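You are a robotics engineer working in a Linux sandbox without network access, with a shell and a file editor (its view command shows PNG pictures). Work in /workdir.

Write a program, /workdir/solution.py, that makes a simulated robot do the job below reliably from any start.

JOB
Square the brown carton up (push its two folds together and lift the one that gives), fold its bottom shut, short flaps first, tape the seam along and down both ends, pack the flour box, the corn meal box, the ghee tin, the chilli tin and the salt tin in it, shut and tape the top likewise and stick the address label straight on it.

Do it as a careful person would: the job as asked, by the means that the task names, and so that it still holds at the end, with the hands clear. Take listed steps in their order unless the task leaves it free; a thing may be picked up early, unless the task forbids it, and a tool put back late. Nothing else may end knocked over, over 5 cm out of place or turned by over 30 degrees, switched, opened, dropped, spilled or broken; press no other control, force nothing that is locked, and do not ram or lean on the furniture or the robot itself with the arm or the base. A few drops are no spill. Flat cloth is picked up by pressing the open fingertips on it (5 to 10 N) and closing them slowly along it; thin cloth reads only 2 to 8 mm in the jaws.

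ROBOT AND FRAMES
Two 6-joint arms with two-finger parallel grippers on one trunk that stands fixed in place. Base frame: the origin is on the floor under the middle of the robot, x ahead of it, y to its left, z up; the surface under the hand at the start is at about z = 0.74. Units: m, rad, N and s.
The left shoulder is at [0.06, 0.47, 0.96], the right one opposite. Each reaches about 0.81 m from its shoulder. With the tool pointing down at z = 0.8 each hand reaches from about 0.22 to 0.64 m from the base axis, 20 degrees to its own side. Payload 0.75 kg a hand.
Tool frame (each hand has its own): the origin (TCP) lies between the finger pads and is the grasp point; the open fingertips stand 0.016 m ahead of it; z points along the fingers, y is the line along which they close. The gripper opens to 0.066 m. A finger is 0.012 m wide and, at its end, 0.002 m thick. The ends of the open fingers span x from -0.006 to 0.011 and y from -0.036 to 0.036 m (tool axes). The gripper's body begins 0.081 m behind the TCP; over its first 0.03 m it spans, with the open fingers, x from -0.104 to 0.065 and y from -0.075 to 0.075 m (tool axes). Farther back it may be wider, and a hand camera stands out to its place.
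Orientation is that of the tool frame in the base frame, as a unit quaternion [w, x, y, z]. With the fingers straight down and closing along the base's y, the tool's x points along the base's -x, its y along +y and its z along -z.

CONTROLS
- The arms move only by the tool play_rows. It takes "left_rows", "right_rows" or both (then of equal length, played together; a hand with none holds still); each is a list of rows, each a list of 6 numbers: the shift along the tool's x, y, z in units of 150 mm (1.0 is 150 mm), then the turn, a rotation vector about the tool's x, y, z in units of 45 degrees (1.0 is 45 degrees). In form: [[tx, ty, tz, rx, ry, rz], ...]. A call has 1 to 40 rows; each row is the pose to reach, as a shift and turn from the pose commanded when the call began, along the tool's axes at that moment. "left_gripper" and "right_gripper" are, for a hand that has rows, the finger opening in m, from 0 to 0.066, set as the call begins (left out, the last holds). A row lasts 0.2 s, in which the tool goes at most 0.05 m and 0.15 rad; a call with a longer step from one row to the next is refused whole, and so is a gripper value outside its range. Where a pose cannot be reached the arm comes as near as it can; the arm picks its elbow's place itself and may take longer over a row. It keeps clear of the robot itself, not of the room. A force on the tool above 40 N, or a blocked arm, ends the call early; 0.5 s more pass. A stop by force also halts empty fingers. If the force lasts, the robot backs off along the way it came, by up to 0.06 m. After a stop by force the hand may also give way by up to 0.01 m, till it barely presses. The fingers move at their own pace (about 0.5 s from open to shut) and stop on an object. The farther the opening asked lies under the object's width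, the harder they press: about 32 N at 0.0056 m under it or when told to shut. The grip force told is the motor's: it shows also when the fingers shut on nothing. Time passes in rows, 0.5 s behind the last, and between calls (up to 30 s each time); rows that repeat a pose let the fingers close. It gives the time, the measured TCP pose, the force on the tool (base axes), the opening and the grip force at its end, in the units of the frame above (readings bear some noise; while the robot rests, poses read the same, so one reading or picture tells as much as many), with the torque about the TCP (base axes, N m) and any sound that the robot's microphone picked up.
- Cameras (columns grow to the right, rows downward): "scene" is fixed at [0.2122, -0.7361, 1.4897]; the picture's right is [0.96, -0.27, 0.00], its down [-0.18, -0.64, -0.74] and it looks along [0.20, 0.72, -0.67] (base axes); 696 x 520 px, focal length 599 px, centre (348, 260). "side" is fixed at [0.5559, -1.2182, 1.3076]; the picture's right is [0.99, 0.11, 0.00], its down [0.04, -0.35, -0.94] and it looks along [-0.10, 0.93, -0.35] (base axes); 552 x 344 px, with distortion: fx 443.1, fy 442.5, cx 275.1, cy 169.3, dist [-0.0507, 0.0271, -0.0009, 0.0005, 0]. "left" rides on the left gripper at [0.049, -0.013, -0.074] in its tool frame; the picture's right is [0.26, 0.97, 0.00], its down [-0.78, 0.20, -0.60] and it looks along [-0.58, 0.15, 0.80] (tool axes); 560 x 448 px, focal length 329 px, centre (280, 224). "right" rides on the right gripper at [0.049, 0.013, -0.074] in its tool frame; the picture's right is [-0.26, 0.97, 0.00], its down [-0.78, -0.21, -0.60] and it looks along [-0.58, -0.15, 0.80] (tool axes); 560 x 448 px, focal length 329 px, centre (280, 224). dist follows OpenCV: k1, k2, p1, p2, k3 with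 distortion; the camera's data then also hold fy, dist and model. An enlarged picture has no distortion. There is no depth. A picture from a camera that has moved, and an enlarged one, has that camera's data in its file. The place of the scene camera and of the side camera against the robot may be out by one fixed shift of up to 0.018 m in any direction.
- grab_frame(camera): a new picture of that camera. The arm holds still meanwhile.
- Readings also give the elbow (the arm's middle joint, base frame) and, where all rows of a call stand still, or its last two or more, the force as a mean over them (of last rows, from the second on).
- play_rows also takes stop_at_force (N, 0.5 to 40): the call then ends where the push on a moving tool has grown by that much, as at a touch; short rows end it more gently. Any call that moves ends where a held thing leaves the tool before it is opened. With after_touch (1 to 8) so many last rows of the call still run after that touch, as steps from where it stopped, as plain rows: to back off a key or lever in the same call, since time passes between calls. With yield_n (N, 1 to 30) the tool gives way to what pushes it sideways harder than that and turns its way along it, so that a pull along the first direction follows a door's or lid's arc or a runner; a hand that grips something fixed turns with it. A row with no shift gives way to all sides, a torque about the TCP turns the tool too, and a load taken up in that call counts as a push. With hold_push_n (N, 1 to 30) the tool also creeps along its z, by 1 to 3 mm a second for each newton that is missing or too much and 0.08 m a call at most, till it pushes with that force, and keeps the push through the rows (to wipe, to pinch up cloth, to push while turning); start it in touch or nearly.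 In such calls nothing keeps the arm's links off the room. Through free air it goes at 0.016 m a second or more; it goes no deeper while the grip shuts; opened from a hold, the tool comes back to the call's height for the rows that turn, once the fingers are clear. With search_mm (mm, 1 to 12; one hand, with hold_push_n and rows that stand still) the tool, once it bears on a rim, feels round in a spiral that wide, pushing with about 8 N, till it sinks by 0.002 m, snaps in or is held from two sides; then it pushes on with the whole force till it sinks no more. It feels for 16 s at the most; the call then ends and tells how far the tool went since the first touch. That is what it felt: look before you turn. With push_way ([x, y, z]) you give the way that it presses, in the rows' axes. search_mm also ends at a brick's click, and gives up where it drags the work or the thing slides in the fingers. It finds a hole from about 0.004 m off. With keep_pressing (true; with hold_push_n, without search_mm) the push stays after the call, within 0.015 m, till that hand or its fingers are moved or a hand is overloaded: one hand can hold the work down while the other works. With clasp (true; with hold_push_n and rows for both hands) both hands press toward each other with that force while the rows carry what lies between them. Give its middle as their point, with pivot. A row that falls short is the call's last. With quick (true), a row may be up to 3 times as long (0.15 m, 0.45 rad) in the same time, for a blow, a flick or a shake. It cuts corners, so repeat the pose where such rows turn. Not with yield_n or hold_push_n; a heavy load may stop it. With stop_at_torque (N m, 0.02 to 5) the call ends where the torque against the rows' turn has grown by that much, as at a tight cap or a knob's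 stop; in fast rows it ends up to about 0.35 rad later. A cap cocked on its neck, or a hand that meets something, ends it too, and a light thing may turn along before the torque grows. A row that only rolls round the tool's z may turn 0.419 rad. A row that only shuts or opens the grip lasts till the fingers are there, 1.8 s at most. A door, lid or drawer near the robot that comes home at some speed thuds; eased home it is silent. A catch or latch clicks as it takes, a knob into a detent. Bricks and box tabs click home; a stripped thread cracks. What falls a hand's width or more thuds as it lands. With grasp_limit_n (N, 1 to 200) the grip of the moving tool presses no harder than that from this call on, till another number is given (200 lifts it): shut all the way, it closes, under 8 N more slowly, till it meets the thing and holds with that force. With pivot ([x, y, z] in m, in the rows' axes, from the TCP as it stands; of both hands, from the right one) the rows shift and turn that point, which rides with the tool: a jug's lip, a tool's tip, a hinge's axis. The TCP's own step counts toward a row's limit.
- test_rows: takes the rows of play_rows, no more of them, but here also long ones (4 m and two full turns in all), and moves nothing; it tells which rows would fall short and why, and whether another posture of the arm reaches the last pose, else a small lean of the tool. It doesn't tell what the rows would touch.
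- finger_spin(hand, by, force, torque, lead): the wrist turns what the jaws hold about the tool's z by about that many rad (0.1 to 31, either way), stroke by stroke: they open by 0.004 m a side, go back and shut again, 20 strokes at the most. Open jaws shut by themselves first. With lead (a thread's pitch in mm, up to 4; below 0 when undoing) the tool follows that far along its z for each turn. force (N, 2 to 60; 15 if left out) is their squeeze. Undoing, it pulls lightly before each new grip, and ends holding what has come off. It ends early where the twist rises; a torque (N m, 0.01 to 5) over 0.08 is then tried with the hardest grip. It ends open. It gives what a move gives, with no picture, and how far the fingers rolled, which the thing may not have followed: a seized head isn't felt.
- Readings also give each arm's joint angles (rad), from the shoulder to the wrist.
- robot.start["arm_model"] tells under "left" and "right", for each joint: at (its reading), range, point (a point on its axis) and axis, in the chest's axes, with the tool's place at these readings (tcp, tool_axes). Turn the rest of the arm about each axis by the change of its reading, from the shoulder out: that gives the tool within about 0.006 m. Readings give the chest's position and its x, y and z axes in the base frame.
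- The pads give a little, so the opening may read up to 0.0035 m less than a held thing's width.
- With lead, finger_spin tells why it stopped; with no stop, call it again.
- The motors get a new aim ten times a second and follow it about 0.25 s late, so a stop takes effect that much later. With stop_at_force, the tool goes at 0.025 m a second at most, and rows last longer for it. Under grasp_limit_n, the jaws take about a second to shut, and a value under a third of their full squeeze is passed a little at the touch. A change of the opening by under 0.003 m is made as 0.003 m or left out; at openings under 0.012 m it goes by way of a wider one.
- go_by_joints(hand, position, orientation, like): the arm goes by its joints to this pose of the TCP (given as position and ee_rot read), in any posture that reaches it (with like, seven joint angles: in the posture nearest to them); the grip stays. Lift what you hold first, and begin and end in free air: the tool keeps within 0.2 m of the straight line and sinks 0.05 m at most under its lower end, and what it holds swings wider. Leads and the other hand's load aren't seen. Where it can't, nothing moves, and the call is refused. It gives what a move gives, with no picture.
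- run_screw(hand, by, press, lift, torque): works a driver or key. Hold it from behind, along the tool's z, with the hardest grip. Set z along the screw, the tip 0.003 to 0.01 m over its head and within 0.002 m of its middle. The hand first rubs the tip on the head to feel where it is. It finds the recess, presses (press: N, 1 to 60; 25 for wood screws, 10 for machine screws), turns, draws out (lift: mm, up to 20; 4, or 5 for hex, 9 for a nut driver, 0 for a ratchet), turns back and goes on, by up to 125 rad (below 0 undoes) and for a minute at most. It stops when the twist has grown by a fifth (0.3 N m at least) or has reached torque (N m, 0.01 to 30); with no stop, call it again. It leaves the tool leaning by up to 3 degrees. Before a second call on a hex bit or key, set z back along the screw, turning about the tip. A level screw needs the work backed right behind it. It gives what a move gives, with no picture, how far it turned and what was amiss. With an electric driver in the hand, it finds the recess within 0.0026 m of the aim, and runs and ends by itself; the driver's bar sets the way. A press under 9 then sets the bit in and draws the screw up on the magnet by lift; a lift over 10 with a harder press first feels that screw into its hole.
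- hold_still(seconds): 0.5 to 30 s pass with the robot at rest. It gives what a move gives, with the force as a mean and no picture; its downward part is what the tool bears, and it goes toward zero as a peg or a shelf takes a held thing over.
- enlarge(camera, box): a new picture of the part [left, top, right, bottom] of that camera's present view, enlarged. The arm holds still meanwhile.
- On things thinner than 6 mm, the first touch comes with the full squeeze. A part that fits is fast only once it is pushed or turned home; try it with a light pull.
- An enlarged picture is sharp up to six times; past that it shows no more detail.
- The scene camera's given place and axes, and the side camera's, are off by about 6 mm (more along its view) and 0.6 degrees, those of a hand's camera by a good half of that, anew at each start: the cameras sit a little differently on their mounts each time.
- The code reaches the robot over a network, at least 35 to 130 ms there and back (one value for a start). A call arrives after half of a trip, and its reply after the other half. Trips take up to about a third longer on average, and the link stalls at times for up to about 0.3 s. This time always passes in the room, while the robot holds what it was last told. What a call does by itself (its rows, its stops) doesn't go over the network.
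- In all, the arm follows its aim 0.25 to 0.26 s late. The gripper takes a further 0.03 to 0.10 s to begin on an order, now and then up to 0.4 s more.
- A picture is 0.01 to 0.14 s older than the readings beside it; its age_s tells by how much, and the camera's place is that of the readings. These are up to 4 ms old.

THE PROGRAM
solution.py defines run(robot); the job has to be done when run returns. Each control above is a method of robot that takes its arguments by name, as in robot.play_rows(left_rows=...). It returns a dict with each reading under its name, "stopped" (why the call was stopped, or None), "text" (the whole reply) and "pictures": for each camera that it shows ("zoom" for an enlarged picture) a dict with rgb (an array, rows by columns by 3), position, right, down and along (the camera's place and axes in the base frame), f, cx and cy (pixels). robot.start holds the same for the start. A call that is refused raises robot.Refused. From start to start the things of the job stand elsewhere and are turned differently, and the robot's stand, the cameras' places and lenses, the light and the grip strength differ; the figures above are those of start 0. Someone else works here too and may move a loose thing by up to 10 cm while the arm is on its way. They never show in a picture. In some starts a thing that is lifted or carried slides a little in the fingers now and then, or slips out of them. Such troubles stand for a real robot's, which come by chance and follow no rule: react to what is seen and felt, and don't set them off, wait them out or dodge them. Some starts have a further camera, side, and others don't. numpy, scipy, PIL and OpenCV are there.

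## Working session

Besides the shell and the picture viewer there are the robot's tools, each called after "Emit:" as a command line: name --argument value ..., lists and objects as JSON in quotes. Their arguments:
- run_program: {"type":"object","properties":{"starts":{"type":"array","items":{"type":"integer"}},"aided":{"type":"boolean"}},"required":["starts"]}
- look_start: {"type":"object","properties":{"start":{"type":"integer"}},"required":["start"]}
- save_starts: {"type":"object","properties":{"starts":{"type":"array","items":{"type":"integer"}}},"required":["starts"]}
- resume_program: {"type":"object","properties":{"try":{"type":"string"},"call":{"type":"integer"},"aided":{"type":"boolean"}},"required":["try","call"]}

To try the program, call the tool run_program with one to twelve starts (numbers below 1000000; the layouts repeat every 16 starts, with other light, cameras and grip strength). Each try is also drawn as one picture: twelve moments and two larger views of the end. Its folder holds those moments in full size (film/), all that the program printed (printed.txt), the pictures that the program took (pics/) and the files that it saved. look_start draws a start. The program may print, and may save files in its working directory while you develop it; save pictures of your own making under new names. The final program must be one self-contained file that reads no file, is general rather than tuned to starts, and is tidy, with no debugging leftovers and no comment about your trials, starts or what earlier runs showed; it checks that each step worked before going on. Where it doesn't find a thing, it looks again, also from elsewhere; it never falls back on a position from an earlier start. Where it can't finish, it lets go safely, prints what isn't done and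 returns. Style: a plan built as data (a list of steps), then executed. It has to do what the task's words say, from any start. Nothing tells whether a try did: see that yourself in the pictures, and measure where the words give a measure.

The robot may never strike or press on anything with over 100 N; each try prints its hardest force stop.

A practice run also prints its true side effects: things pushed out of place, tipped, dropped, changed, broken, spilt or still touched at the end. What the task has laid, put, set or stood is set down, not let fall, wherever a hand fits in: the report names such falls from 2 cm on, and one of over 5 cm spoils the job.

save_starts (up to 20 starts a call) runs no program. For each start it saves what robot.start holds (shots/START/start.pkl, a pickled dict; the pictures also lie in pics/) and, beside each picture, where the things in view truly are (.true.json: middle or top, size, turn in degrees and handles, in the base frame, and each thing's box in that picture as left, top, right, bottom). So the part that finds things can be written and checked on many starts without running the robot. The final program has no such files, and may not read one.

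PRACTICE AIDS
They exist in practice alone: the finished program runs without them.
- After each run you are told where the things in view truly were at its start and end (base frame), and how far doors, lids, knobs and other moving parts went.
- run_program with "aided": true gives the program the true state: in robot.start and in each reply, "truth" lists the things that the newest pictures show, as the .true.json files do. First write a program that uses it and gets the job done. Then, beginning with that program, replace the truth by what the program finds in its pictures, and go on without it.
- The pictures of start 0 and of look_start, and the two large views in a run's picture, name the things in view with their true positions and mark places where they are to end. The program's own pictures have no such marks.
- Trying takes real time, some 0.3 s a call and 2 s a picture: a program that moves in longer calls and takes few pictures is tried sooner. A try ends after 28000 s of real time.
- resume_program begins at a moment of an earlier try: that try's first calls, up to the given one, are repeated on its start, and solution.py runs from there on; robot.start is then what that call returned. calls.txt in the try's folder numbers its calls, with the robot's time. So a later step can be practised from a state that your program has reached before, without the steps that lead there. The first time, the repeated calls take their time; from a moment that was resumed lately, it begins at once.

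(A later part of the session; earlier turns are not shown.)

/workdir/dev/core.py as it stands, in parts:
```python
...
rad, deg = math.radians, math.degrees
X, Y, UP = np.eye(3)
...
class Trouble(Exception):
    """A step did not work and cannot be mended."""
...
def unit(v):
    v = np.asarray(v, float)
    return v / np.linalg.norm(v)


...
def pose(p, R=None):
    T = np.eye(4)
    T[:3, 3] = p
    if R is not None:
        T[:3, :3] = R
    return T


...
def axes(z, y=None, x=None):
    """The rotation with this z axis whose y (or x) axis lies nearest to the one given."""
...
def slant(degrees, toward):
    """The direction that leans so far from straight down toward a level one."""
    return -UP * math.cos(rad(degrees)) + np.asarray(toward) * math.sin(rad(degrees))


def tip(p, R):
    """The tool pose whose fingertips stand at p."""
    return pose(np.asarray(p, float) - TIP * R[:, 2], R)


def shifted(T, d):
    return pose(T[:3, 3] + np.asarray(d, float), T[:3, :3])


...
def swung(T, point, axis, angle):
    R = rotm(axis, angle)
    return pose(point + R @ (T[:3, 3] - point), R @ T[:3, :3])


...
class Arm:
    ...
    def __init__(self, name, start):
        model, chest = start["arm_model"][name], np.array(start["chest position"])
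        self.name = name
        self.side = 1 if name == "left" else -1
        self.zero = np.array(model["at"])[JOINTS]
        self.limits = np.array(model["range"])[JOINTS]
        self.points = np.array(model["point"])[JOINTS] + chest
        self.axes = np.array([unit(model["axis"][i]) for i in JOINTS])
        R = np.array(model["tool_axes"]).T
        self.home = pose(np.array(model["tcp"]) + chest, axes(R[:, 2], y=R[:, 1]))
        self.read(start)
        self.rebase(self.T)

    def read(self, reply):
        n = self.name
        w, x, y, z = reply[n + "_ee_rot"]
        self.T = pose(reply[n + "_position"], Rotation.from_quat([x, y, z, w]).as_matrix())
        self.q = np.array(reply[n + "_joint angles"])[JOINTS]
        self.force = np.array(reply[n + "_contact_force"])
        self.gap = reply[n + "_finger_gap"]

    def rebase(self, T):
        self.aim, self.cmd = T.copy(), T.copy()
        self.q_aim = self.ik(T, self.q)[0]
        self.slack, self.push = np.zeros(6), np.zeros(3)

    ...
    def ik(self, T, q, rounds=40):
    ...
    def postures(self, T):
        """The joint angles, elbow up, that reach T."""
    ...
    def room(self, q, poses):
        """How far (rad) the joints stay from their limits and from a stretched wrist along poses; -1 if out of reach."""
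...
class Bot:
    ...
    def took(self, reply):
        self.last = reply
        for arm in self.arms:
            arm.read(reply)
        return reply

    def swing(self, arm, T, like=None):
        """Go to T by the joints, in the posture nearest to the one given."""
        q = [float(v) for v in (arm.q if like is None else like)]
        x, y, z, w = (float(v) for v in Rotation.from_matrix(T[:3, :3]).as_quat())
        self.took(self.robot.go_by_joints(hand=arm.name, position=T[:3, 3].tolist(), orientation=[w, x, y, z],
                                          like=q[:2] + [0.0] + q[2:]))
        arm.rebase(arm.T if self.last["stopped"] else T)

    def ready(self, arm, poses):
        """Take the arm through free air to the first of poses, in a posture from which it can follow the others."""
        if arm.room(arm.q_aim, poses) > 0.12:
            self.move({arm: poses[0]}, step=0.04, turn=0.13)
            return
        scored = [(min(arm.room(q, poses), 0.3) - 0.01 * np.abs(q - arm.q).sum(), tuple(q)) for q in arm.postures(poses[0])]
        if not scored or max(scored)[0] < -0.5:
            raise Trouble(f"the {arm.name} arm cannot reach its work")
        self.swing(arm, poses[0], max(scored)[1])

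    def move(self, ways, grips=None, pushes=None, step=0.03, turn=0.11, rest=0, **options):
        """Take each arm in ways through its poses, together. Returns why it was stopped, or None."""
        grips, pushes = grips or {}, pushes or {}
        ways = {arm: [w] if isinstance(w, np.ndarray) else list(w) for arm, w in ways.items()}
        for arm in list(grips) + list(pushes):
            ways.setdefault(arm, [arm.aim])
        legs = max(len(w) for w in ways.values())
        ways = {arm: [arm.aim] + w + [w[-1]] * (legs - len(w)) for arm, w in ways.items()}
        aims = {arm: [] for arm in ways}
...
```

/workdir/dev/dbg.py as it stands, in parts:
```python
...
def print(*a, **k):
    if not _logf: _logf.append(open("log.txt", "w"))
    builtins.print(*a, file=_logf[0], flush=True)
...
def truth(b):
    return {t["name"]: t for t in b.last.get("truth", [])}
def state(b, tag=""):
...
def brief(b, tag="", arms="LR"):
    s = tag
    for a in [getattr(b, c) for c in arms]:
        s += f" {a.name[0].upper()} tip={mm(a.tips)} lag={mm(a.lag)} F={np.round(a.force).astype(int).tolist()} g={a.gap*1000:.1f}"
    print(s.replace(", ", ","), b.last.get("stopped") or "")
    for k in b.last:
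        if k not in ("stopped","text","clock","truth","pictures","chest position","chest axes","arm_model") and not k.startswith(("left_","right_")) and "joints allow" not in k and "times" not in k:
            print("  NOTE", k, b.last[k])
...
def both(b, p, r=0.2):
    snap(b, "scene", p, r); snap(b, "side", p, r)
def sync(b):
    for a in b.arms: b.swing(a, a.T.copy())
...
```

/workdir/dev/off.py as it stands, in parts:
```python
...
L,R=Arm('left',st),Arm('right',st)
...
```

```bash
cd /workdir/dev; cat dbg.py; cat s1.py; cat e11.py; cat mk.sh; cat lg
```

```text
# ---------------------------------------------------------------- development aids
import builtins, traceback, pickle, json, time
np.set_printoptions(precision=4, suppress=True, linewidth=200)
_logf = []
def print(*a, **k):
    if not _logf: _logf.append(open("log.txt", "w"))
    builtins.print(*a, file=_logf[0], flush=True)
def mm(v):
    return np.round(np.asarray(v) * 1000).astype(int).tolist()
def truth(b):
    return {t["name"]: t for t in b.last.get("truth", [])}
def state(b, tag=""):
    T = truth(b); out = []
    for n, t in T.items():
        if n == "brown carton": out.append(f"C{mm(t['centre'])} y{t['yaw']:.0f} t{t['tilt']}")
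        elif "carton" in n and "now" in t:
            w = n.split()[2:]
            if w[0] == "back" and w[1] == "wall": continue
            out.append((w[0][0].upper() + ("" if w[1] == "wall" else w[1][0])) + f"={t['now']:.0f}")
        elif "tape" in n and "gun" not in n: out.append(str(t))
    print("   ", tag, " ".join(sorted(out)))
    return T
def wall(b):
    T = truth(b); w = [T[n]["now"] for n in ("brown carton left wall", "brown carton right wall") if n in T]
    return w[0] if w else None
def brief(b, tag="", arms="LR"):
    s = tag
    for a in [getattr(b, c) for c in arms]:
        s += f" {a.name[0].upper()} tip={mm(a.tips)} lag={mm(a.lag)} F={np.round(a.force).astype(int).tolist()} g={a.gap*1000:.1f}"
    print(s.replace(", ", ","), b.last.get("stopped") or "")
    for k in b.last:
        if k not in ("stopped","text","clock","truth","pictures","chest position","chest axes","arm_model") and not k.startswith(("left_","right_")) and "joints allow" not in k and "times" not in k:
            print("  NOTE", k, b.last[k])
def ok(a, Ts, q=None):
    q = a.q if q is None else q
    bad = []
    for i, T in enumerate([Ts] if isinstance(Ts, np.ndarray) else Ts):
        q, e = a.ik(T, q)
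        if e > 1e-3: bad.append((i, round(e, 3)))
    if bad: print("UNREACH", a.name, bad, np.round(q, 2))
    return q
FIXED = {}
def dproj(P, p):
    d = np.asarray(p) - P["position"]
    return np.stack([P["cx"] + P["f"] * (d @ P["right"]) / (d @ P["along"]), P["cy"] + P["f"] * (d @ P["down"]) / (d @ P["along"])], -1)
def snap(b, cam, p=None, r=0.2):
    if p is None: return b.robot.grab_frame(camera=cam)["pictures"][cam]
    if cam not in FIXED:
        FIXED[cam] = b.robot.start.get("pictures", {}).get(cam) or b.robot.grab_frame(camera=cam)["pictures"][cam]
    P = FIXED[cam]
    u = dproj(P, p); k = P["f"] * r / ((np.asarray(p) - P["position"]) @ P["along"])
    H, W = P["rgb"].shape[:2]
    return b.robot.enlarge(camera=cam, box=[int(v) for v in (max(0,u[0] - k * W / H), max(0,u[1] - k), min(W,u[0] + k * W / H), min(H,u[1] + k))])["pictures"]["zoom"]
def both(b, p, r=0.2):
    snap(b, "scene", p, r); snap(b, "side", p, r)
def sync(b):
    for a in b.arms: b.swing(a, a.T.copy())
def tframe(b):
    c = truth(b)["brown carton"]; o = np.array(c["centre"]); o[2] = TABLE
    ex = heading(rad(c["yaw"]))
    return o, ex, np.cross(UP, ex)
def run(robot):
    if "arm_model" not in robot.start:
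        robot.start["arm_model"] = ARM_MODEL
    b = Bot(robot)
    try:
        main(b)
    except Exception:
        print(traceback.format_exc()); builtins.print("EXC", traceback.format_exc()[-300:])
ARM_MODEL = {'left': {'at': [0.33563, -0.41207, 0.0, 1.99997, -0.00122, 1.56748, 0.33441], 'range': [[-3.05433, 3.05433], [-1.81514, 1.22173], [0.0, 0.0], [0.03491, 3.10669], [-3.05433, 3.05433], [-1.8326, 2.19911], [-3.05433, 3.05433]], 'point': [[0.06, 0.47, -0.048], [0.06, 0.47, 0.0], [0.06, 0.47, 0.0], [-0.0019, 0.4916, 0.2987], [0.1869, 0.4257, 0.2953], [0.2813, 0.3928, 0.2936], [0.28, 0.3934, 0.1889]], 'axis': [[0.0, 0.0, -1.0], [0.3294, 0.9442, 0.0], [0.0, 0.0, 0.0], [0.3294, 0.9442, 0.0], [-0.9441, 0.3293, 0.0172], [0.3294, 0.9442, 0.0012], [0.0128, -0.0057, 0.9999]], 'slides': [False, False, False, False, False, False, False], 'tcp': [0.2788, 0.3939, 0.0939], 'tool_axes': [[-0.9999, 0.0005, 0.012], [0.0006, 1.0, 0.0057], [-0.012, 0.0057, -0.9999]]}, 'right': {'at': [1.16867, 0.96377, 0.0, 0.3927, 0.00157, 1.80415, 1.16501], 'range': [[-3.05433, 3.05433], [-1.81514, 1.22173], [0.0, 0.0], [0.03491, 3.10669], [-3.05433, 3.05433], [-1.8326, 2.19911], [-3.05433, 3.05433]], 'point': [[0.06, -0.47, -0.0481], [0.06, -0.47, 0.0], [0.06, -0.47, 0.0], [0.1697, -0.212, 0.1222], [0.2462, -0.0322, 0.1647], [0.2845, 0.0578, 0.186], [0.2836, 0.056, 0.0813]], 'axis': [[0.0, 0.0, 1.0], [-0.9202, 0.3914, 0.0], [0.0, 0.0, 0.0], [-0.9202, 0.3914, 0.0], [0.3825, 0.8992, 0.2126], [-0.9203, 0.3911, 0.0015], [-0.0088, -0.0169, -0.9998]], 'slides': [False, False, False, False, False, False, False], 'tcp': [0.2828, 0.0544, -0.0137], 'tool_axes': [[-1.0, -0.003, 0.0081], [-0.0032, 0.9999, -0.0169], [-0.008, -0.0169, -0.9998]]}}

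def rep(b, tag, o):
    L, R = b.L, b.R
    c = truth(b).get("brown carton")
    print(tag, "th", wall(b), "C", c and (mm(c["centre"]), c["yaw"], c["tilt"]), "tips", mm(L.tips - o), mm(R.tips - o), "lag", mm(L.lag), mm(R.lag), "F", round(np.linalg.norm(L.force)), round(np.linalg.norm(R.force)), b.last["stopped"] or "")

def open_up(b):
    o, ex, ey = tframe(b); L, R = b.L, b.R
    left = lambda d, z=0.003, t=14: tip(o + (-0.110 + d) * ex + z * UP, axes(slant(t, ex), x=-ex))
    right = lambda d, z=0.003, t=24: tip(o + (0.260 - d) * ex + z * UP, axes(slant(t, -ex), x=ex))
    b.move({L: [left(-0.012, 0.09), left(-0.012, 0.04)], R: [right(-0.012, 0.09), right(-0.012, 0.04)]}, grips={L: 0.04, R: 0.04})
    b.move({L: left(-0.012), R: right(-0.012)}, step=0.015)
    b.move({L: left(0), R: right(0)}, pushes={L: 5 * ex, R: -5 * ex - 2 * UP}, step=0.008)
    z = 0.012
    for f in (9, 11, 13, 15, 18):
        d = (o + 0.26 * ex - R.tips) @ ex
        z += np.clip(0.024 - (R.tips[2] - TABLE), 0, 0.012)
        b.move({L: left(0), R: right(d, z)}, pushes={L: f * ex, R: -f * ex}, step=0.008); rep(b, f"f{f}", o)
        if wall(b) > 6: break
    else:
        return False
    adv = lambda th: 0.15 * (1 - math.cos(rad(min(th, 90)))) * np.interp(th, [25, 60], [0, 1]) * 0.95
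    arc = lambda th: right(0.15 * (1 - math.cos(rad(th))) + 0.002 - adv(th), 0.15 * math.sin(rad(th)) - np.interp(th, [25, 90], [0.004, 0.020]), np.interp(th, [25, 70], [24, 36]))
    for ths, f in (([25], 10), ([35, 45], 5), ([58, 70, 80, 92], 4)):
        b.move({L: [left(adv(th), np.interp(th, [25, 35, 88], [0.004, 0.008, 0.016]), np.interp(th, [35, 88], [14, 48])) for th in ths], R: [arc(th) for th in ths]}, pushes={L: f * ex, R: -f * ex}, step=0.01); rep(b, f"to{ths[-1]}", o)
    w = 0.05
    def straddle(p, u, t):
        """lower fingertip at p, the other one along u from it"""
        u = unit(u); z = slant(t, -ex)
        return tip(p + w / 2 * u, axes(z - u * (z @ u), y=u))
    def corner(th):
        a = rad(th); d = math.cos(a) * ex + math.sin(a) * UP
        E = o + (0.105 + adv(90)) * ex + 0.0036 * UP + 0.15 * d + 0.0036 * (math.sin(a) * ex + UP) + 0.004 * UP
        t = np.interp(th, [100, 150], [36, 15])
        u = math.sin(rad(t)) * UP - math.cos(rad(t)) * ex
        return straddle(E - w * math.sin(rad(t)) / math.sin(a) * d, u, t), d
    p = at(R.aim, [0, 0, TIP]) + 0.02 * ey
    print("y axis", R.aim[:3, 1], ey)
    sgn = np.sign(R.aim[:3, 1] @ -ey)
    fix = (lambda T: T) if sgn > 0 else (lambda T: T @ pose([0, 0, 0], rotm(UP, math.pi)))
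    b.move({R: [fix(straddle(p, u, 36)) for u in (-ey + 0.3 * UP + 0.05 * ex, -ey + 1.0 * UP, -0.5 * ey + 0.75 * UP - 0.5 * ex, 0.68 * UP - 0.75 * ex)]}, grips={R: w}, pushes={R: -4 * ex}, step=0.008, turn=0.08); rep(b, "rolled", o)
    o2 = o + 0.02 * ey
    cor = lambda th: shifted(fix(corner(th)[0]), 0.02 * ey)
    b.move({R: cor(94)}, pushes={R: -4 * ex - 8 * UP}, rest=1); rep(b, "press", o)
    b.move({L: [shifted(L.aim, -0.03 * ex + 0.04 * UP), shifted(L.aim, -0.14 * ex + 0.2 * UP)]}); rep(b, "left off", o)
    if wall(b) < 80: return False
    top = 137
    b.move({R: [cor(th) for th in np.linspace(94, top, 6)]}, pushes={R: -3 * corner(top)[1] - 4 * UP}, step=0.008); rep(b, f"top{top}", o)
    b.took(b.robot.hold_still(seconds=8))
    b.move({R: [cor(th) for th in np.linspace(top, 94, 6)]}, pushes={R: -3 * UP}, step=0.008); rep(b, "back", o)
    b.move({R: [shifted(R.aim, 0.04 * ex + 0.012 * UP), shifted(R.aim, 0.07 * ex + 0.07 * UP)]}, step=0.012); rep(b, "free", o)
    return True

def clasp_turn(b, c, u, goal, goal_u, angle, lift, swing=-25, spot=(0, 0.02), tilt=32):
    """c: middle between the short walls; u: level axis toward the left wall; turn about u by angle"""
    L, R = b.L, b.R
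    def hands(C, d):
        out = {}
        for arm in b.arms:
            s = arm.side
            T = tip([0, s * (0.112 + d), 0], axes(slant(90 - tilt, -s * Y), x=-UP))
            out[arm] = C @ shifted(swung(T, np.zeros(3), Y, rad(swing)), [spot[0], 0, spot[1]])
        return out
    def frame(p, v, a):
        return pose(p, np.column_stack([np.cross(v, UP), v, UP]) @ rotm(Y, a))
    C0 = frame(c, u, 0)
    path = [frame(c + (goal - c) * s + (lift - (c + (goal - c) * s)[2]) * k * UP, unit(u + (goal_u - u) * s), angle * s) for s, k in ((0, 0.5), (0.15, 0.85), (0.35, 1), (0.6, 1), (0.85, 1), (1, 0.7), (1, 0))]
    far = hands(C0, 0.035)
    for arm in b.arms: b.ready(arm, [shifted(far[arm], 0.12 * UP), far[arm]] + [hands(C, 0)[arm] for C in path])
    b.move(far, grips={L: 0.042, R: 0.042}); rep(b, "beside", c)
    P = {L: -6 * u, R: 6 * u}
    b.move(hands(C0, 0.0), pushes=P, step=0.01); rep(b, "clasp", c)
    b.move({arm: [hands(C, 0.0)[arm] for C in path[:4]] for arm in b.arms}, pushes=P, step=0.015, turn=0.08); rep(b, "half", c)
    both(b, c + 0.08 * UP, 0.25)
    P = {L: -6 * goal_u, R: 6 * goal_u}
    b.move({arm: [hands(C, 0.0)[arm] for C in path[4:]] for arm in b.arms}, pushes=P, step=0.012, turn=0.08); rep(b, "down", c)
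    b.move(hands(path[-1], 0.015), step=0.006); rep(b, "loose", c)
    far = hands(path[-1], 0.05)
    b.move({arm: [far[arm], shifted(far[arm], 0.08 * UP + arm.side * 0.03 * goal_u)] for arm in b.arms}); rep(b, "off", c)
def main(b):
    sync(b); L, R = b.L, b.R
    o, ex, ey = tframe(b); c = o + 0.078 * UP
    clasp_turn(b, c, -ex, np.array([0.42, 0.05, 0.74 + 0.1275]), Y, math.pi / 2, 0.905, swing=-20, spot=(-0.004, 0.035), tilt=3)
    state(b); print(truth(b))
    both(b, [0.42, 0.05, 0.87], 0.25)
#!/bin/bash
cd /workdir/dev; cat "$@" > /workdir/solution.py; python3 -m py_compile /workdir/solution.py
#!/bin/bash
d=$(ls -d /workdir/runs/* | tail -${2:-1} | head -1); cut -c1-${1:-220} $d/log.txt
```

```bash
cd /workdir/dev; python3 - <<'E'
import re
s=open('core.py').read()
old=s[s.index("        scored = [(min(arm.room"):s.index("    def move(self, ways")]
new='''        scored = [(min(arm.room(q, poses), 0.3) - 0.01 * np.abs(q - arm.q).sum(), tuple(q)) for q in arm.postures(poses[0])]
        scored = [q for score, q in sorted(scored, reverse=True) if score > -0.5]
        for via in (None, arm.park):
            if via is not None and scored:
                self.swing(arm, via, arm.q_park)
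            for q in scored:
                try:
                    return self.swing(arm, poses[0], q)
                except self.robot.Refused:
                    continue
        raise Trouble(f"the {arm.name} arm cannot reach its work")

'''
s=s.replace(old,new)
s=s.replace('''        self.read(start)
        self.rebase(self.T)
''','''        self.park = pose([0.33, 0.33 * self.side, 1.03], axes(-UP, y=Y))
        self.q_park = self.ik(self.park, [0.5, -0.1, 1.8, 0, 1.4, 0.5])[0]
        self.read(start)
        self.rebase(self.T)
''')
open('core.py','w').write(s)
E
cat off.py; cat > /tmp/t.py <<'E'
import sys; sys.path.insert(0,'/workdir/dev')
from off import *
print(L.q_park, R.q_park)
c=np.array([0.444,0.02,0.818]); u=Y
def hands(C,d,swing=-20,spot=(-0.004,0.035),tilt=3):
    out={}
    for arm in (L,R):
        s=arm.side
        T = tip([0, s * (0.112 + d), 0], axes(slant(90 - tilt, -s * Y), x=-UP))
        out[arm] = C @ shifted(swung(T, np.zeros(3), Y, rad(swing)), [spot[0], 0, spot[1]])
    return out
far=hands(pose(c),0.035)
for a in (L,R):
    for q in a.postures(shifted(far[a],0.12*UP)): print(a.name,np.round(q,2), a.room(q,[far[a]]))
E
python3 /tmp/t.py
```

```text
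import pickle
exec(open('/workdir/dev/core.py').read())
np.set_printoptions(precision=2, suppress=True, linewidth=200)
st=pickle.load(open('/workdir/shots/8/start.pkl','rb'))
L,R=Arm('left',st),Arm('right',st)
def allik(a,T):
    out=[]
    for q3 in (-2.5,-1.2,0,1.2,2.5):
        for q4 in (-1,1):
            for q5 in (-2,0,2):
                q0=a.q.copy(); q0[2:]=1.3,q3,q4,q5
                q,e=a.ik(T,q0,80)
                if e<1e-3 and not any(np.abs(q-o).max()<0.05 for o in out): out.append(q)
    return out
[ 0.48 -0.18  1.87  0.    1.45  0.48] [ 0.48 -0.18  1.87  0.    1.45  0.48]
left [ 0.23  0.45  1.95 -1.42 -1.37  0.38] 0.41559075962900427
left [ 0.23  0.45  1.95  1.72  1.37 -2.76] 0.014510281572060357
right [ 0.33  0.47  1.91 -1.35 -1.3   0.39] 0.42955254207547533
right [ 0.33  0.47  1.91  1.79  1.3  -2.75] 0.03351575980920263
```

View /workdir/start0/pics/000_scene.png

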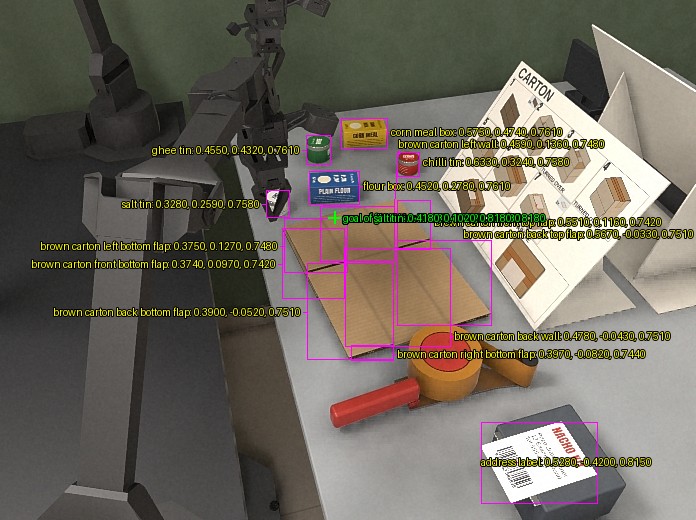

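```bash
cd /workdir/dev; ./mk.sh core.py dbg.py s1.py e11.py
```

```text
(no output)
```

Emit:
resume_program --try "032_start8" --call 16 --aided true

```text
start 8: the program ran to its end; ended at 66 s after 17 calls; force stops 0; side effects: none; picture: runs/036_start8/film.png
truly, at the start (base frame, m): brown carton middle [0.438, 0.176, 0.742], turned -90.0 degrees; flour box middle [0.456, 0.448, 0.761], turned -35.0 degrees; brown carton inside top [0.394, 0.176, 0.818], turned -90.0 degrees; corn meal box middle [0.575, 0.519, 0.761], turned 24.0 degrees; ghee tin middle [0.298, 0.356, 0.761], turned -72.0 degrees; chilli tin middle [0.446, 0.635, 0.758], turned -171.0 degrees; salt tin middle [0.28, 0.47, 0.758], turned 159.0 degrees; address label middle [0.438, -0.37, 0.815], turned -64.0 degrees; brown carton back bottom flap middle [0.35, 0.026, 0.751], turned to 0.0 degrees (shut 90.0, open 0.0); brown carton right bottom flap middle [0.354, -0.004, 0.744], turned to -0.0 degrees (shut 90.0, open 0.0); brown carton front bottom flap middle [0.349, 0.176, 0.742], turned to 0.0 degrees (shut 90.0, open 0.0); brown carton back wall middle [0.439, 0.026, 0.751], turned to 178.0 degrees (shut 90.0, open 0.0); brown carton left bottom flap middle [0.353, 0.206, 0.748], turned to 0.0 degrees (shut 90.0, open 0.0); brown carton right wall middle [0.439, -0.004, 0.744], turned to 2.0 degrees (shut 90.0, open 0.0); brown carton left wall middle [0.438, 0.206, 0.748], turned to 2.0 degrees (shut 90.0, open 0.0); brown carton back top flap middle [0.527, 0.026, 0.751], turned to 0.0 degrees (shut 90.0, open 0.0)
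truly, at the end (base frame, m): brown carton middle [0.346, 0.04, 0.866], turned -96.0 degrees; flour box middle [0.456, 0.448, 0.761], turned -35.0 degrees; brown carton inside top [0.422, 0.033, 0.911], turned -96.0 degrees; corn meal box middle [0.575, 0.519, 0.761], turned 24.0 degrees; ghee tin middle [0.298, 0.356, 0.761], turned -72.0 degrees; chilli tin middle [0.446, 0.635, 0.758], turned -171.0 degrees; salt tin middle [0.28, 0.47, 0.758], turned 159.0 degrees; address label middle [0.438, -0.37, 0.815], turned -64.0 degrees; brown carton left bottom flap middle [0.433, 0.15, 0.951], turned to -0.0 degrees (shut 90.0, open 0.0); brown carton right bottom flap middle [0.412, -0.063, 0.951], turned to 0.0 degrees (shut 90.0, open 0.0); brown carton left wall middle [0.433, 0.15, 0.866], turned to 98.3 degrees (shut 90.0, open 0.0); brown carton right wall middle [0.413, -0.063, 0.866], turned to 98.3 degrees (shut 90.0, open 0.0); brown carton left top flap middle [0.433, 0.15, 0.782], turned to 0.0 degrees (shut 90.0, open 0.0); red tape gun middle [0.506, -0.183, 0.769], turned -1.0 degrees; brown carton right top flap middle [0.412, -0.064, 0.782], turned to -1.4 degrees (shut 90.0, open 0.0); brown carton back bottom flap middle [0.499, 0.047, 0.955], turned to 0.0 degrees (shut 90.0, open 0.0)
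truly, parts that move: brown carton back bottom flap turns from 90 (shut) to 0 (open) degrees: 0 at the start, 0 to 0 on the way, 0 at the end; brown carton right bottom flap turns from 90 (shut) to 0 (open) degrees: -0 at the start, -0 to -0 on the way, 0 at the end; brown carton front bottom flap turns from 90 (shut) to 0 (open) degrees: 0 at the start, 0 to 0 on the way, 0 at the end; brown carton back wall turns from 90 (shut) to 0 (open) degrees: 178 at the start, 66 to 178 on the way, 81.7 at the end; brown carton left bottom flap turns from 90 (shut) to 0 (open) degrees: 0 at the start, 0 to 0 on the way, -0 at the end; brown carton right wall turns from 90 (shut) to 0 (open) degrees: 2 at the start, 2 to 114 on the way, 98.3 at the end; brown carton left wall turns from 90 (shut) to 0 (open) degrees: 2 at the start, 2 to 114 on the way, 98.3 at the end; brown carton back top flap turns from 90 (shut) to 0 (open) degrees: 0 at the start, 0 to 0.8 on the way, 0.8 at the end
```

```bash
cd /workdir; dev/lg 400; python3 dev/mont.py l -c 2 'pics/*zoom.png'
```

```text
beside th 91.8 C ([444, 20, 742], -91.0, 0) tips [-1, 145, 33] [-8, -147, 33] lag [0, 2, 2] [1, 0, 2] F 9 11 
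clasp th 87.9 C ([453, 20, 742], -91.0, 0) tips [1, 113, 33] [-6, -112, 34] lag [-3, -1, 2] [0, 1, 1] F 16 19 
half th 93.5 C ([376, 21, 847], -90.0, 53) tips [9, 127, 110] [13, -97, 108] lag [4, 3, 1] [-3, 3, 3] F 14 15 
down th 114.0 C ([352, 23, 866], -99.0, 90) tips [10, 139, 57] [8, -77, 55] lag [1, 3, -3] [3, -5, -2] F 14 15 
loose th 98.3 C ([346, 40, 866], -96.0, 90) tips [11, 157, 52] [12, -98, 49] lag [0, 0, 2] [-1, 1, 4] F 6 16 
off th 98.3 C ([346, 40, 866], -96.0, 90) tips [11, 221, 131] [13, -164, 131] lag [0, 1, 3] [-2, 2, 3] F 13 15 
     Bb=0 C[346, 40, 866] y-96 t90 L=98 Lb=-0 Lt=0 R=98 Rb=0 Rt=-1
{'brown carton': {'name': 'brown carton', 'centre': [0.346, 0.04, 0.866], 'size': [0.21, 0.101, 0.004], 'yaw': -96.0, 'tilt': 90, 'foot_top_z': [0.816, 0.917]}, 'flour box': {'name': 'flour box', 'centre': [0.456, 0.448, 0.761], 'size': [0.054, 0.1, 0.042], 'yaw': -35.0, 'tilt': 0, 'foot_top_z': [0.74, 0.782]}, 'brown carton inside': {'name': 'brown carton inside', 'top': [0.422, 0.033, 0.911], 's
/workdir/runs/036_start8 4 (1040, 1392, 3)
```

View /tmp/m.png

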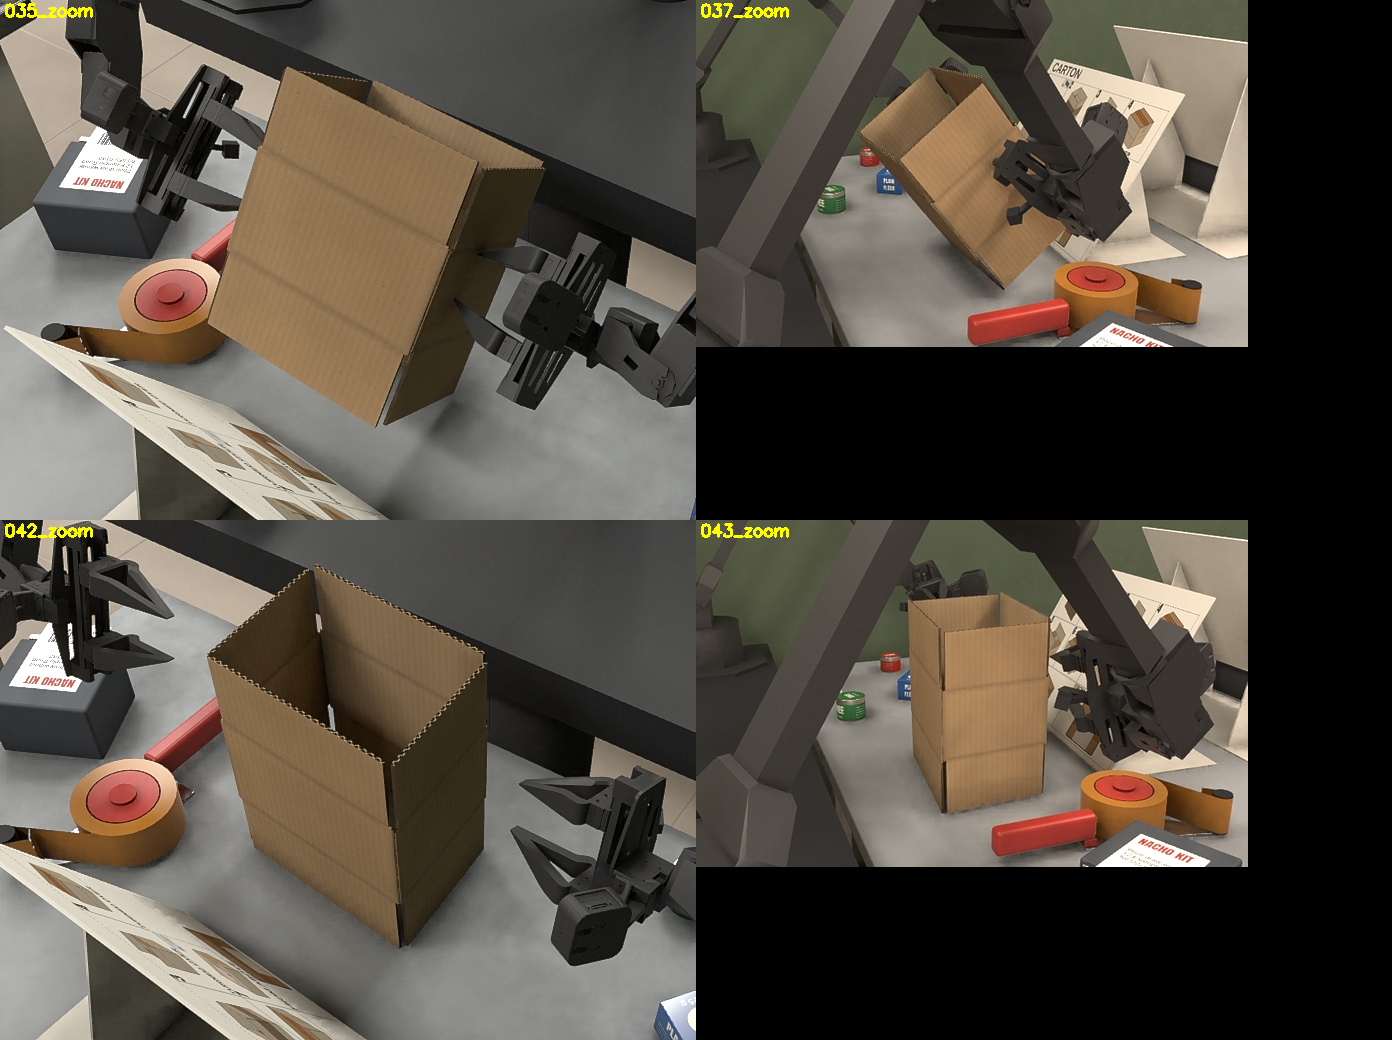

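```bash
cd /workdir; tail -8 runs/036_start8/calls.txt | cut -c1-150; cat > dev/e12.py <<'E'
def box(b):
    T = truth(b); l = np.array(T["brown carton left wall"]["centre"]); r = np.array(T["brown carton right wall"]["centre"])
    c = (l + r) / 2; u = l - r; u[2] = 0
    return c, unit(u)
def main(b):
    sync(b); L, R = b.L, b.R
    b.took(b.robot.hold_still(seconds=0.5))
    c, u = box(b); print(c, u)
    hz = 0.866 + 0.0465
    def flap(arm, a, r, t, off=0.006):
        s = arm.side; a = rad(a)
        d = math.cos(a) * UP - s * math.sin(a) * u; n = math.sin(a) * UP + s * math.cos(a) * u
        H = np.array([c[0], c[1], hz]) + s * 0.105 * u
        return tip(H + r * d + off * n, axes(slant(t, -s * u), y=u))
    for arm in b.arms: b.ready(arm, [shifted(flap(arm, 0, 0.06, 35, 0.03), 0.05 * UP), flap(arm, 0, 0.06, 35), flap(arm, 130, 0.035, 15)])
    b.move({arm: flap(arm, 0, 0.06, 35, 0.03) for arm in b.arms}, grips={L: 0, R: 0}); state(b, "beside")
    for aa in ([0, 20, 40], [60, 75, 90], [105, 120], [135]):
        b.move({arm: [flap(arm, a, np.interp(a, [0, 90, 130], [0.06, 0.05, 0.04]), np.interp(a, [0, 60, 120], [35, 30, 15])) for a in aa] for arm in b.arms}, step=0.01); brief(b); state(b, str(aa[-1]))
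    both(b, c + 0.08 * UP, 0.2)
    b.took(b.robot.hold_still(seconds=8)); state(b, "held")
    b.move({arm: [flap(arm, 90, 0.04, 15), flap(arm, 90, 0.04, 15, 0.10)] for arm in b.arms}, step=0.015); state(b, "off")
    for t in (2, 10, 20):
        b.took(b.robot.hold_still(seconds=t)); state(b, f"+{t}")
    both(b, c + 0.08 * UP, 0.2)
E
cd dev; ./mk.sh core.py dbg.py s1.py e12.py
```

```text
25 59.6 s enlarge
26 59.7 s grab_frame
27 59.8 s enlarge
28 62.6 s play_rows
29 63.9 s play_rows
30 65.5 s play_rows
31 65.6 s enlarge
32 65.7 s enlarge
```

Emit:
resume_program --try "036_start8" --call 32 --aided true

```text
start 8: the program ran to its end; ended at 128 s after 21 calls; force stops 0; side effects: none; picture: runs/037_start8/film.png
truly, at the start (base frame, m): brown carton middle [0.438, 0.176, 0.742], turned -90.0 degrees; flour box middle [0.456, 0.448, 0.761], turned -35.0 degrees; brown carton inside top [0.394, 0.176, 0.818], turned -90.0 degrees; corn meal box middle [0.575, 0.519, 0.761], turned 24.0 degrees; ghee tin middle [0.298, 0.356, 0.761], turned -72.0 degrees; chilli tin middle [0.446, 0.635, 0.758], turned -171.0 degrees; salt tin middle [0.28, 0.47, 0.758], turned 159.0 degrees; address label middle [0.438, -0.37, 0.815], turned -64.0 degrees; brown carton back bottom flap middle [0.35, 0.026, 0.751], turned to 0.0 degrees (shut 90.0, open 0.0); brown carton right bottom flap middle [0.354, -0.004, 0.744], turned to -0.0 degrees (shut 90.0, open 0.0); brown carton front bottom flap middle [0.349, 0.176, 0.742], turned to 0.0 degrees (shut 90.0, open 0.0); brown carton back wall middle [0.439, 0.026, 0.751], turned to 178.0 degrees (shut 90.0, open 0.0); brown carton left bottom flap middle [0.353, 0.206, 0.748], turned to 0.0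 degrees (shut 90.0, open 0.0); brown carton right wall middle [0.439, -0.004, 0.744], turned to 2.0 degrees (shut 90.0, open 0.0); brown carton left wall middle [0.438, 0.206, 0.748], turned to 2.0 degrees (shut 90.0, open 0.0); brown carton back top flap middle [0.527, 0.026, 0.751], turned to 0.0 degrees (shut 90.0, open 0.0)
truly, at the end (base frame, m): brown carton middle [0.345, 0.053, 0.866], turned -97.0 degrees; flour box middle [0.456, 0.448, 0.761], turned -35.0 degrees; brown carton inside top [0.421, 0.044, 0.911], turned -97.0 degrees; corn meal box middle [0.575, 0.519, 0.761], turned 24.0 degrees; ghee tin middle [0.298, 0.356, 0.761], turned -72.0 degrees; chilli tin middle [0.446, 0.635, 0.758], turned -171.0 degrees; salt tin middle [0.28, 0.47, 0.758], turned 159.0 degrees; address label middle [0.438, -0.37, 0.815], turned -64.0 degrees; brown carton right bottom flap middle [0.413, -0.028, 0.928], turned to 67.7 degrees (shut 90.0, open 0.0); brown carton left bottom flap middle [0.429, 0.112, 0.92], turned to 79.2 degrees (shut 90.0, open 0.0); brown carton back bottom flap middle [0.499, 0.034, 0.955], turned to -1.5 degrees (shut 90.0, open 0.0); brown carton front bottom flap middle [0.344, 0.053, 0.955], turned to -1.5 degrees (shut 90.0, open 0.0); brown carton right wall middle [0.409, -0.063, 0.866], turned to 89.7 degrees (shut 90.0, open 0.0); brown carton left wall middle [0.434, 0.15, 0.866], turned to 89.7 degrees (shut 90.0, open 0.0); brown carton back wall middle [0.498, 0.034, 0.866], turned to 90.3 degrees (shut 90.0, open 0.0); brown carton right top flap middle [0.409, -0.063, 0.782], turned to -0.9 degrees (shut 90.0, open 0.0)
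truly, parts that move: brown carton back bottom flap turns from 90 (shut) to 0 (open) degrees: 0 at the start, -1.5 to 0 on the way, -1.5 at the end; brown carton right bottom flap turns from 90 (shut) to 0 (open) degrees: -0 at the start, -0 to 114 on the way, 67.7 at the end; brown carton front bottom flap turns from 90 (shut) to 0 (open) degrees: 0 at the start, -1.5 to 0 on the way, -1.5 at the end; brown carton back wall turns from 90 (shut) to 0 (open) degrees: 178 at the start, 68.2 to 178 on the way, 90.3 at the end; brown carton left bottom flap turns from 90 (shut) to 0 (open) degrees: 0 at the start, 0 to 132.3 on the way, 79.2 at the end; brown carton right wall turns from 90 (shut) to 0 (open) degrees: 2 at the start, 2 to 111.8 on the way, 89.7 at the end; brown carton left wall turns from 90 (shut) to 0 (open) degrees: 2 at the start, 2 to 111.8 on the way, 89.7 at the end; brown carton back top flap turns from 90 (shut) to 0 (open) degrees: 0 at the start, 0 to 0.7 on the way, 0.7 at the end
```

```bash
cd /workdir; dev/lg 300; python3 dev/mont.py l -c 2 'pics/*zoom.png'
```

```text
[0.425  0.0435 0.866 ] [0.0842 0.9964 0.    ]
    beside Bb=0 C[348, 40, 866] y-95 t90 Fb=0 L=98 Lb=-0 Lt=0 R=98 Rb=0
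 L tip=[443,130,960] lag=[-12,-13,-1] F=[-10,12,2] g=0.0 R tip=[430,-42,959] lag=[-11,12,0] F=[-11,-16,-1] g=0.0 
    40 Bb=-1 C[352, 45, 866] y-96 t90 Fb=-1 L=96 Lb=29 Lt=0 R=96 Rb=27
 L tip=[435,102,923] lag=[-5,-3,-5] F=[-6,7,5] g=0.0 R tip=[430,-17,922] lag=[-9,6,-3] F=[-10,-13,1] g=0.0 
    90 Bb=-2 C[349, 46, 866] y-96 t90 Fb=-2 L=92 Lb=88 Lt=0 R=92 Rb=81
 L tip=[429,104,901] lag=[1,4,-5] F=[-9,6,2] g=0.0 R tip=[422,-19,902] lag=[-2,-2,-5] F=[-9,-11,0] g=0.0 
    120 Bb=-2 C[344, 46, 866] y-96 t90 Fb=-2 L=92 Lb=116 Lt=0 R=92 Rb=105
 L tip=[427,109,891] lag=[4,6,-3] F=[9,-10,3] g=0.0 R tip=[418,-25,895] lag=[1,-4,-7] F=[13,18,3] g=0.0 
    135 Bb=-2 C[343, 47, 866] y-97 t90 Fb=-2 L=92 Lb=131 Lt=0 R=92 Rb=114
    held Bb=-2 C[343, 47, 866] y-96 t90 Fb=-2 L=92 Lb=132 Lt=0 R=92 Rb=114
    off Bb=-2 C[345, 53, 866] y-97 t90 Fb=-2 L=90 Lb=79 Lt=0 R=90 Rb=68
    +2 Bb=-2 C[345, 53, 866] y-97 t90 Fb=-2 L=90 Lb=79 Lt=0 R=90 Rb=68
    +10 Bb=-2 C[345, 53, 866] y-97 t90 Fb=-2 L=90 Lb=79 R=90 Rb=68 Rt=-1
    +20 Bb=-2 C[345, 53, 866] y-97 t90 Fb=-2 L=90 Lb=79 R=90 Rb=68 Rt=-1
/workdir/runs/037_start8 5 (1560, 1392, 3)
```

View /tmp/m.png

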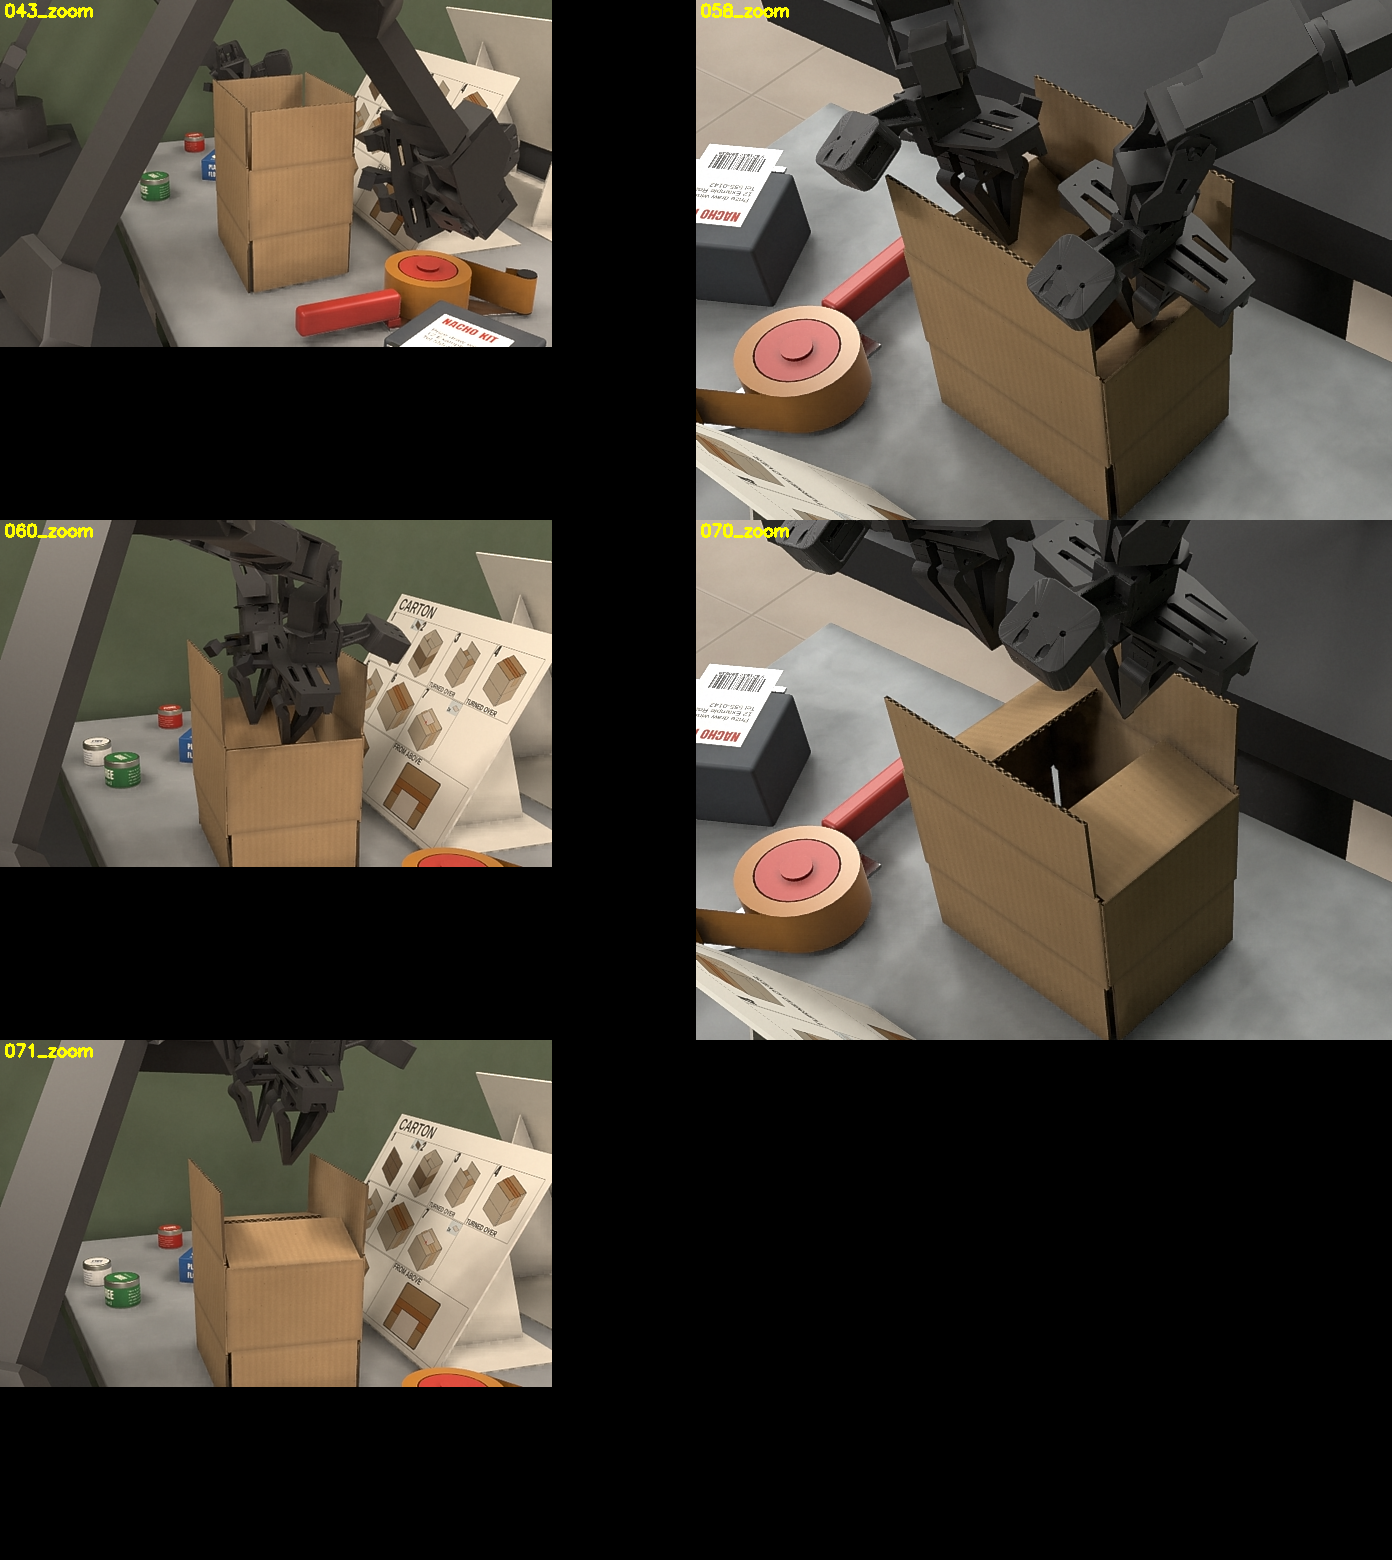

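```bash
cd /workdir; tail -3 runs/037_start8/calls.txt | cut -c1-150; cat > dev/e13.py <<'E'
def box(b):
    T = truth(b); l = np.array(T["brown carton left wall"]["centre"]); r = np.array(T["brown carton right wall"]["centre"])
    c = (l + r) / 2; u = l - r; u[2] = 0
    return c, unit(u)
def main(b):
    sync(b); L, R = b.L, b.R
    b.took(b.robot.hold_still(seconds=0.5))
    c, u = box(b); print(c, u)
    hz = 0.866 + 0.0465
    def flap(arm, a, r, t, off=0.004):
        s = arm.side; a = rad(a)
        d = math.cos(a) * UP - s * math.sin(a) * u; n = math.sin(a) * UP + s * math.cos(a) * u
        H = np.array([c[0], c[1], hz]) + s * 0.105 * u
        return tip(H + r * d + off * n, axes(slant(t, -s * u), y=u))
    for top, hold in ((150, 10), (150, 30), (165, 30)):
        b.move({arm: [flap(arm, a, np.interp(a, [90, 130], [0.045, 0.04]), np.interp(a, [90, 130], [15, 8])) for a in (70, 90, 110, 130, top)] for arm in b.arms}, pushes={arm: 2 * arm.side * u - 2 * UP for arm in b.arms}, step=0.01); brief(b); state(b, f"at {top}")
        b.took(b.robot.hold_still(seconds=hold)); state(b, f"held {hold}")
        b.move({arm: [flap(arm, 120, 0.04, 10), flap(arm, 90, 0.04, 15), flap(arm, 90, 0.04, 15, 0.04)] for arm in b.arms}, step=0.015); state(b, "off")
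    b.move({arm: flap(arm, 90, 0.04, 15, 0.12) for arm in b.arms})
    both(b, c + 0.08 * UP, 0.2)
E
cd dev; ./mk.sh core.py dbg.py s1.py e13.py
```

```text
51 127.9 s hold_still
52 128.0 s enlarge
53 128.1 s enlarge
```

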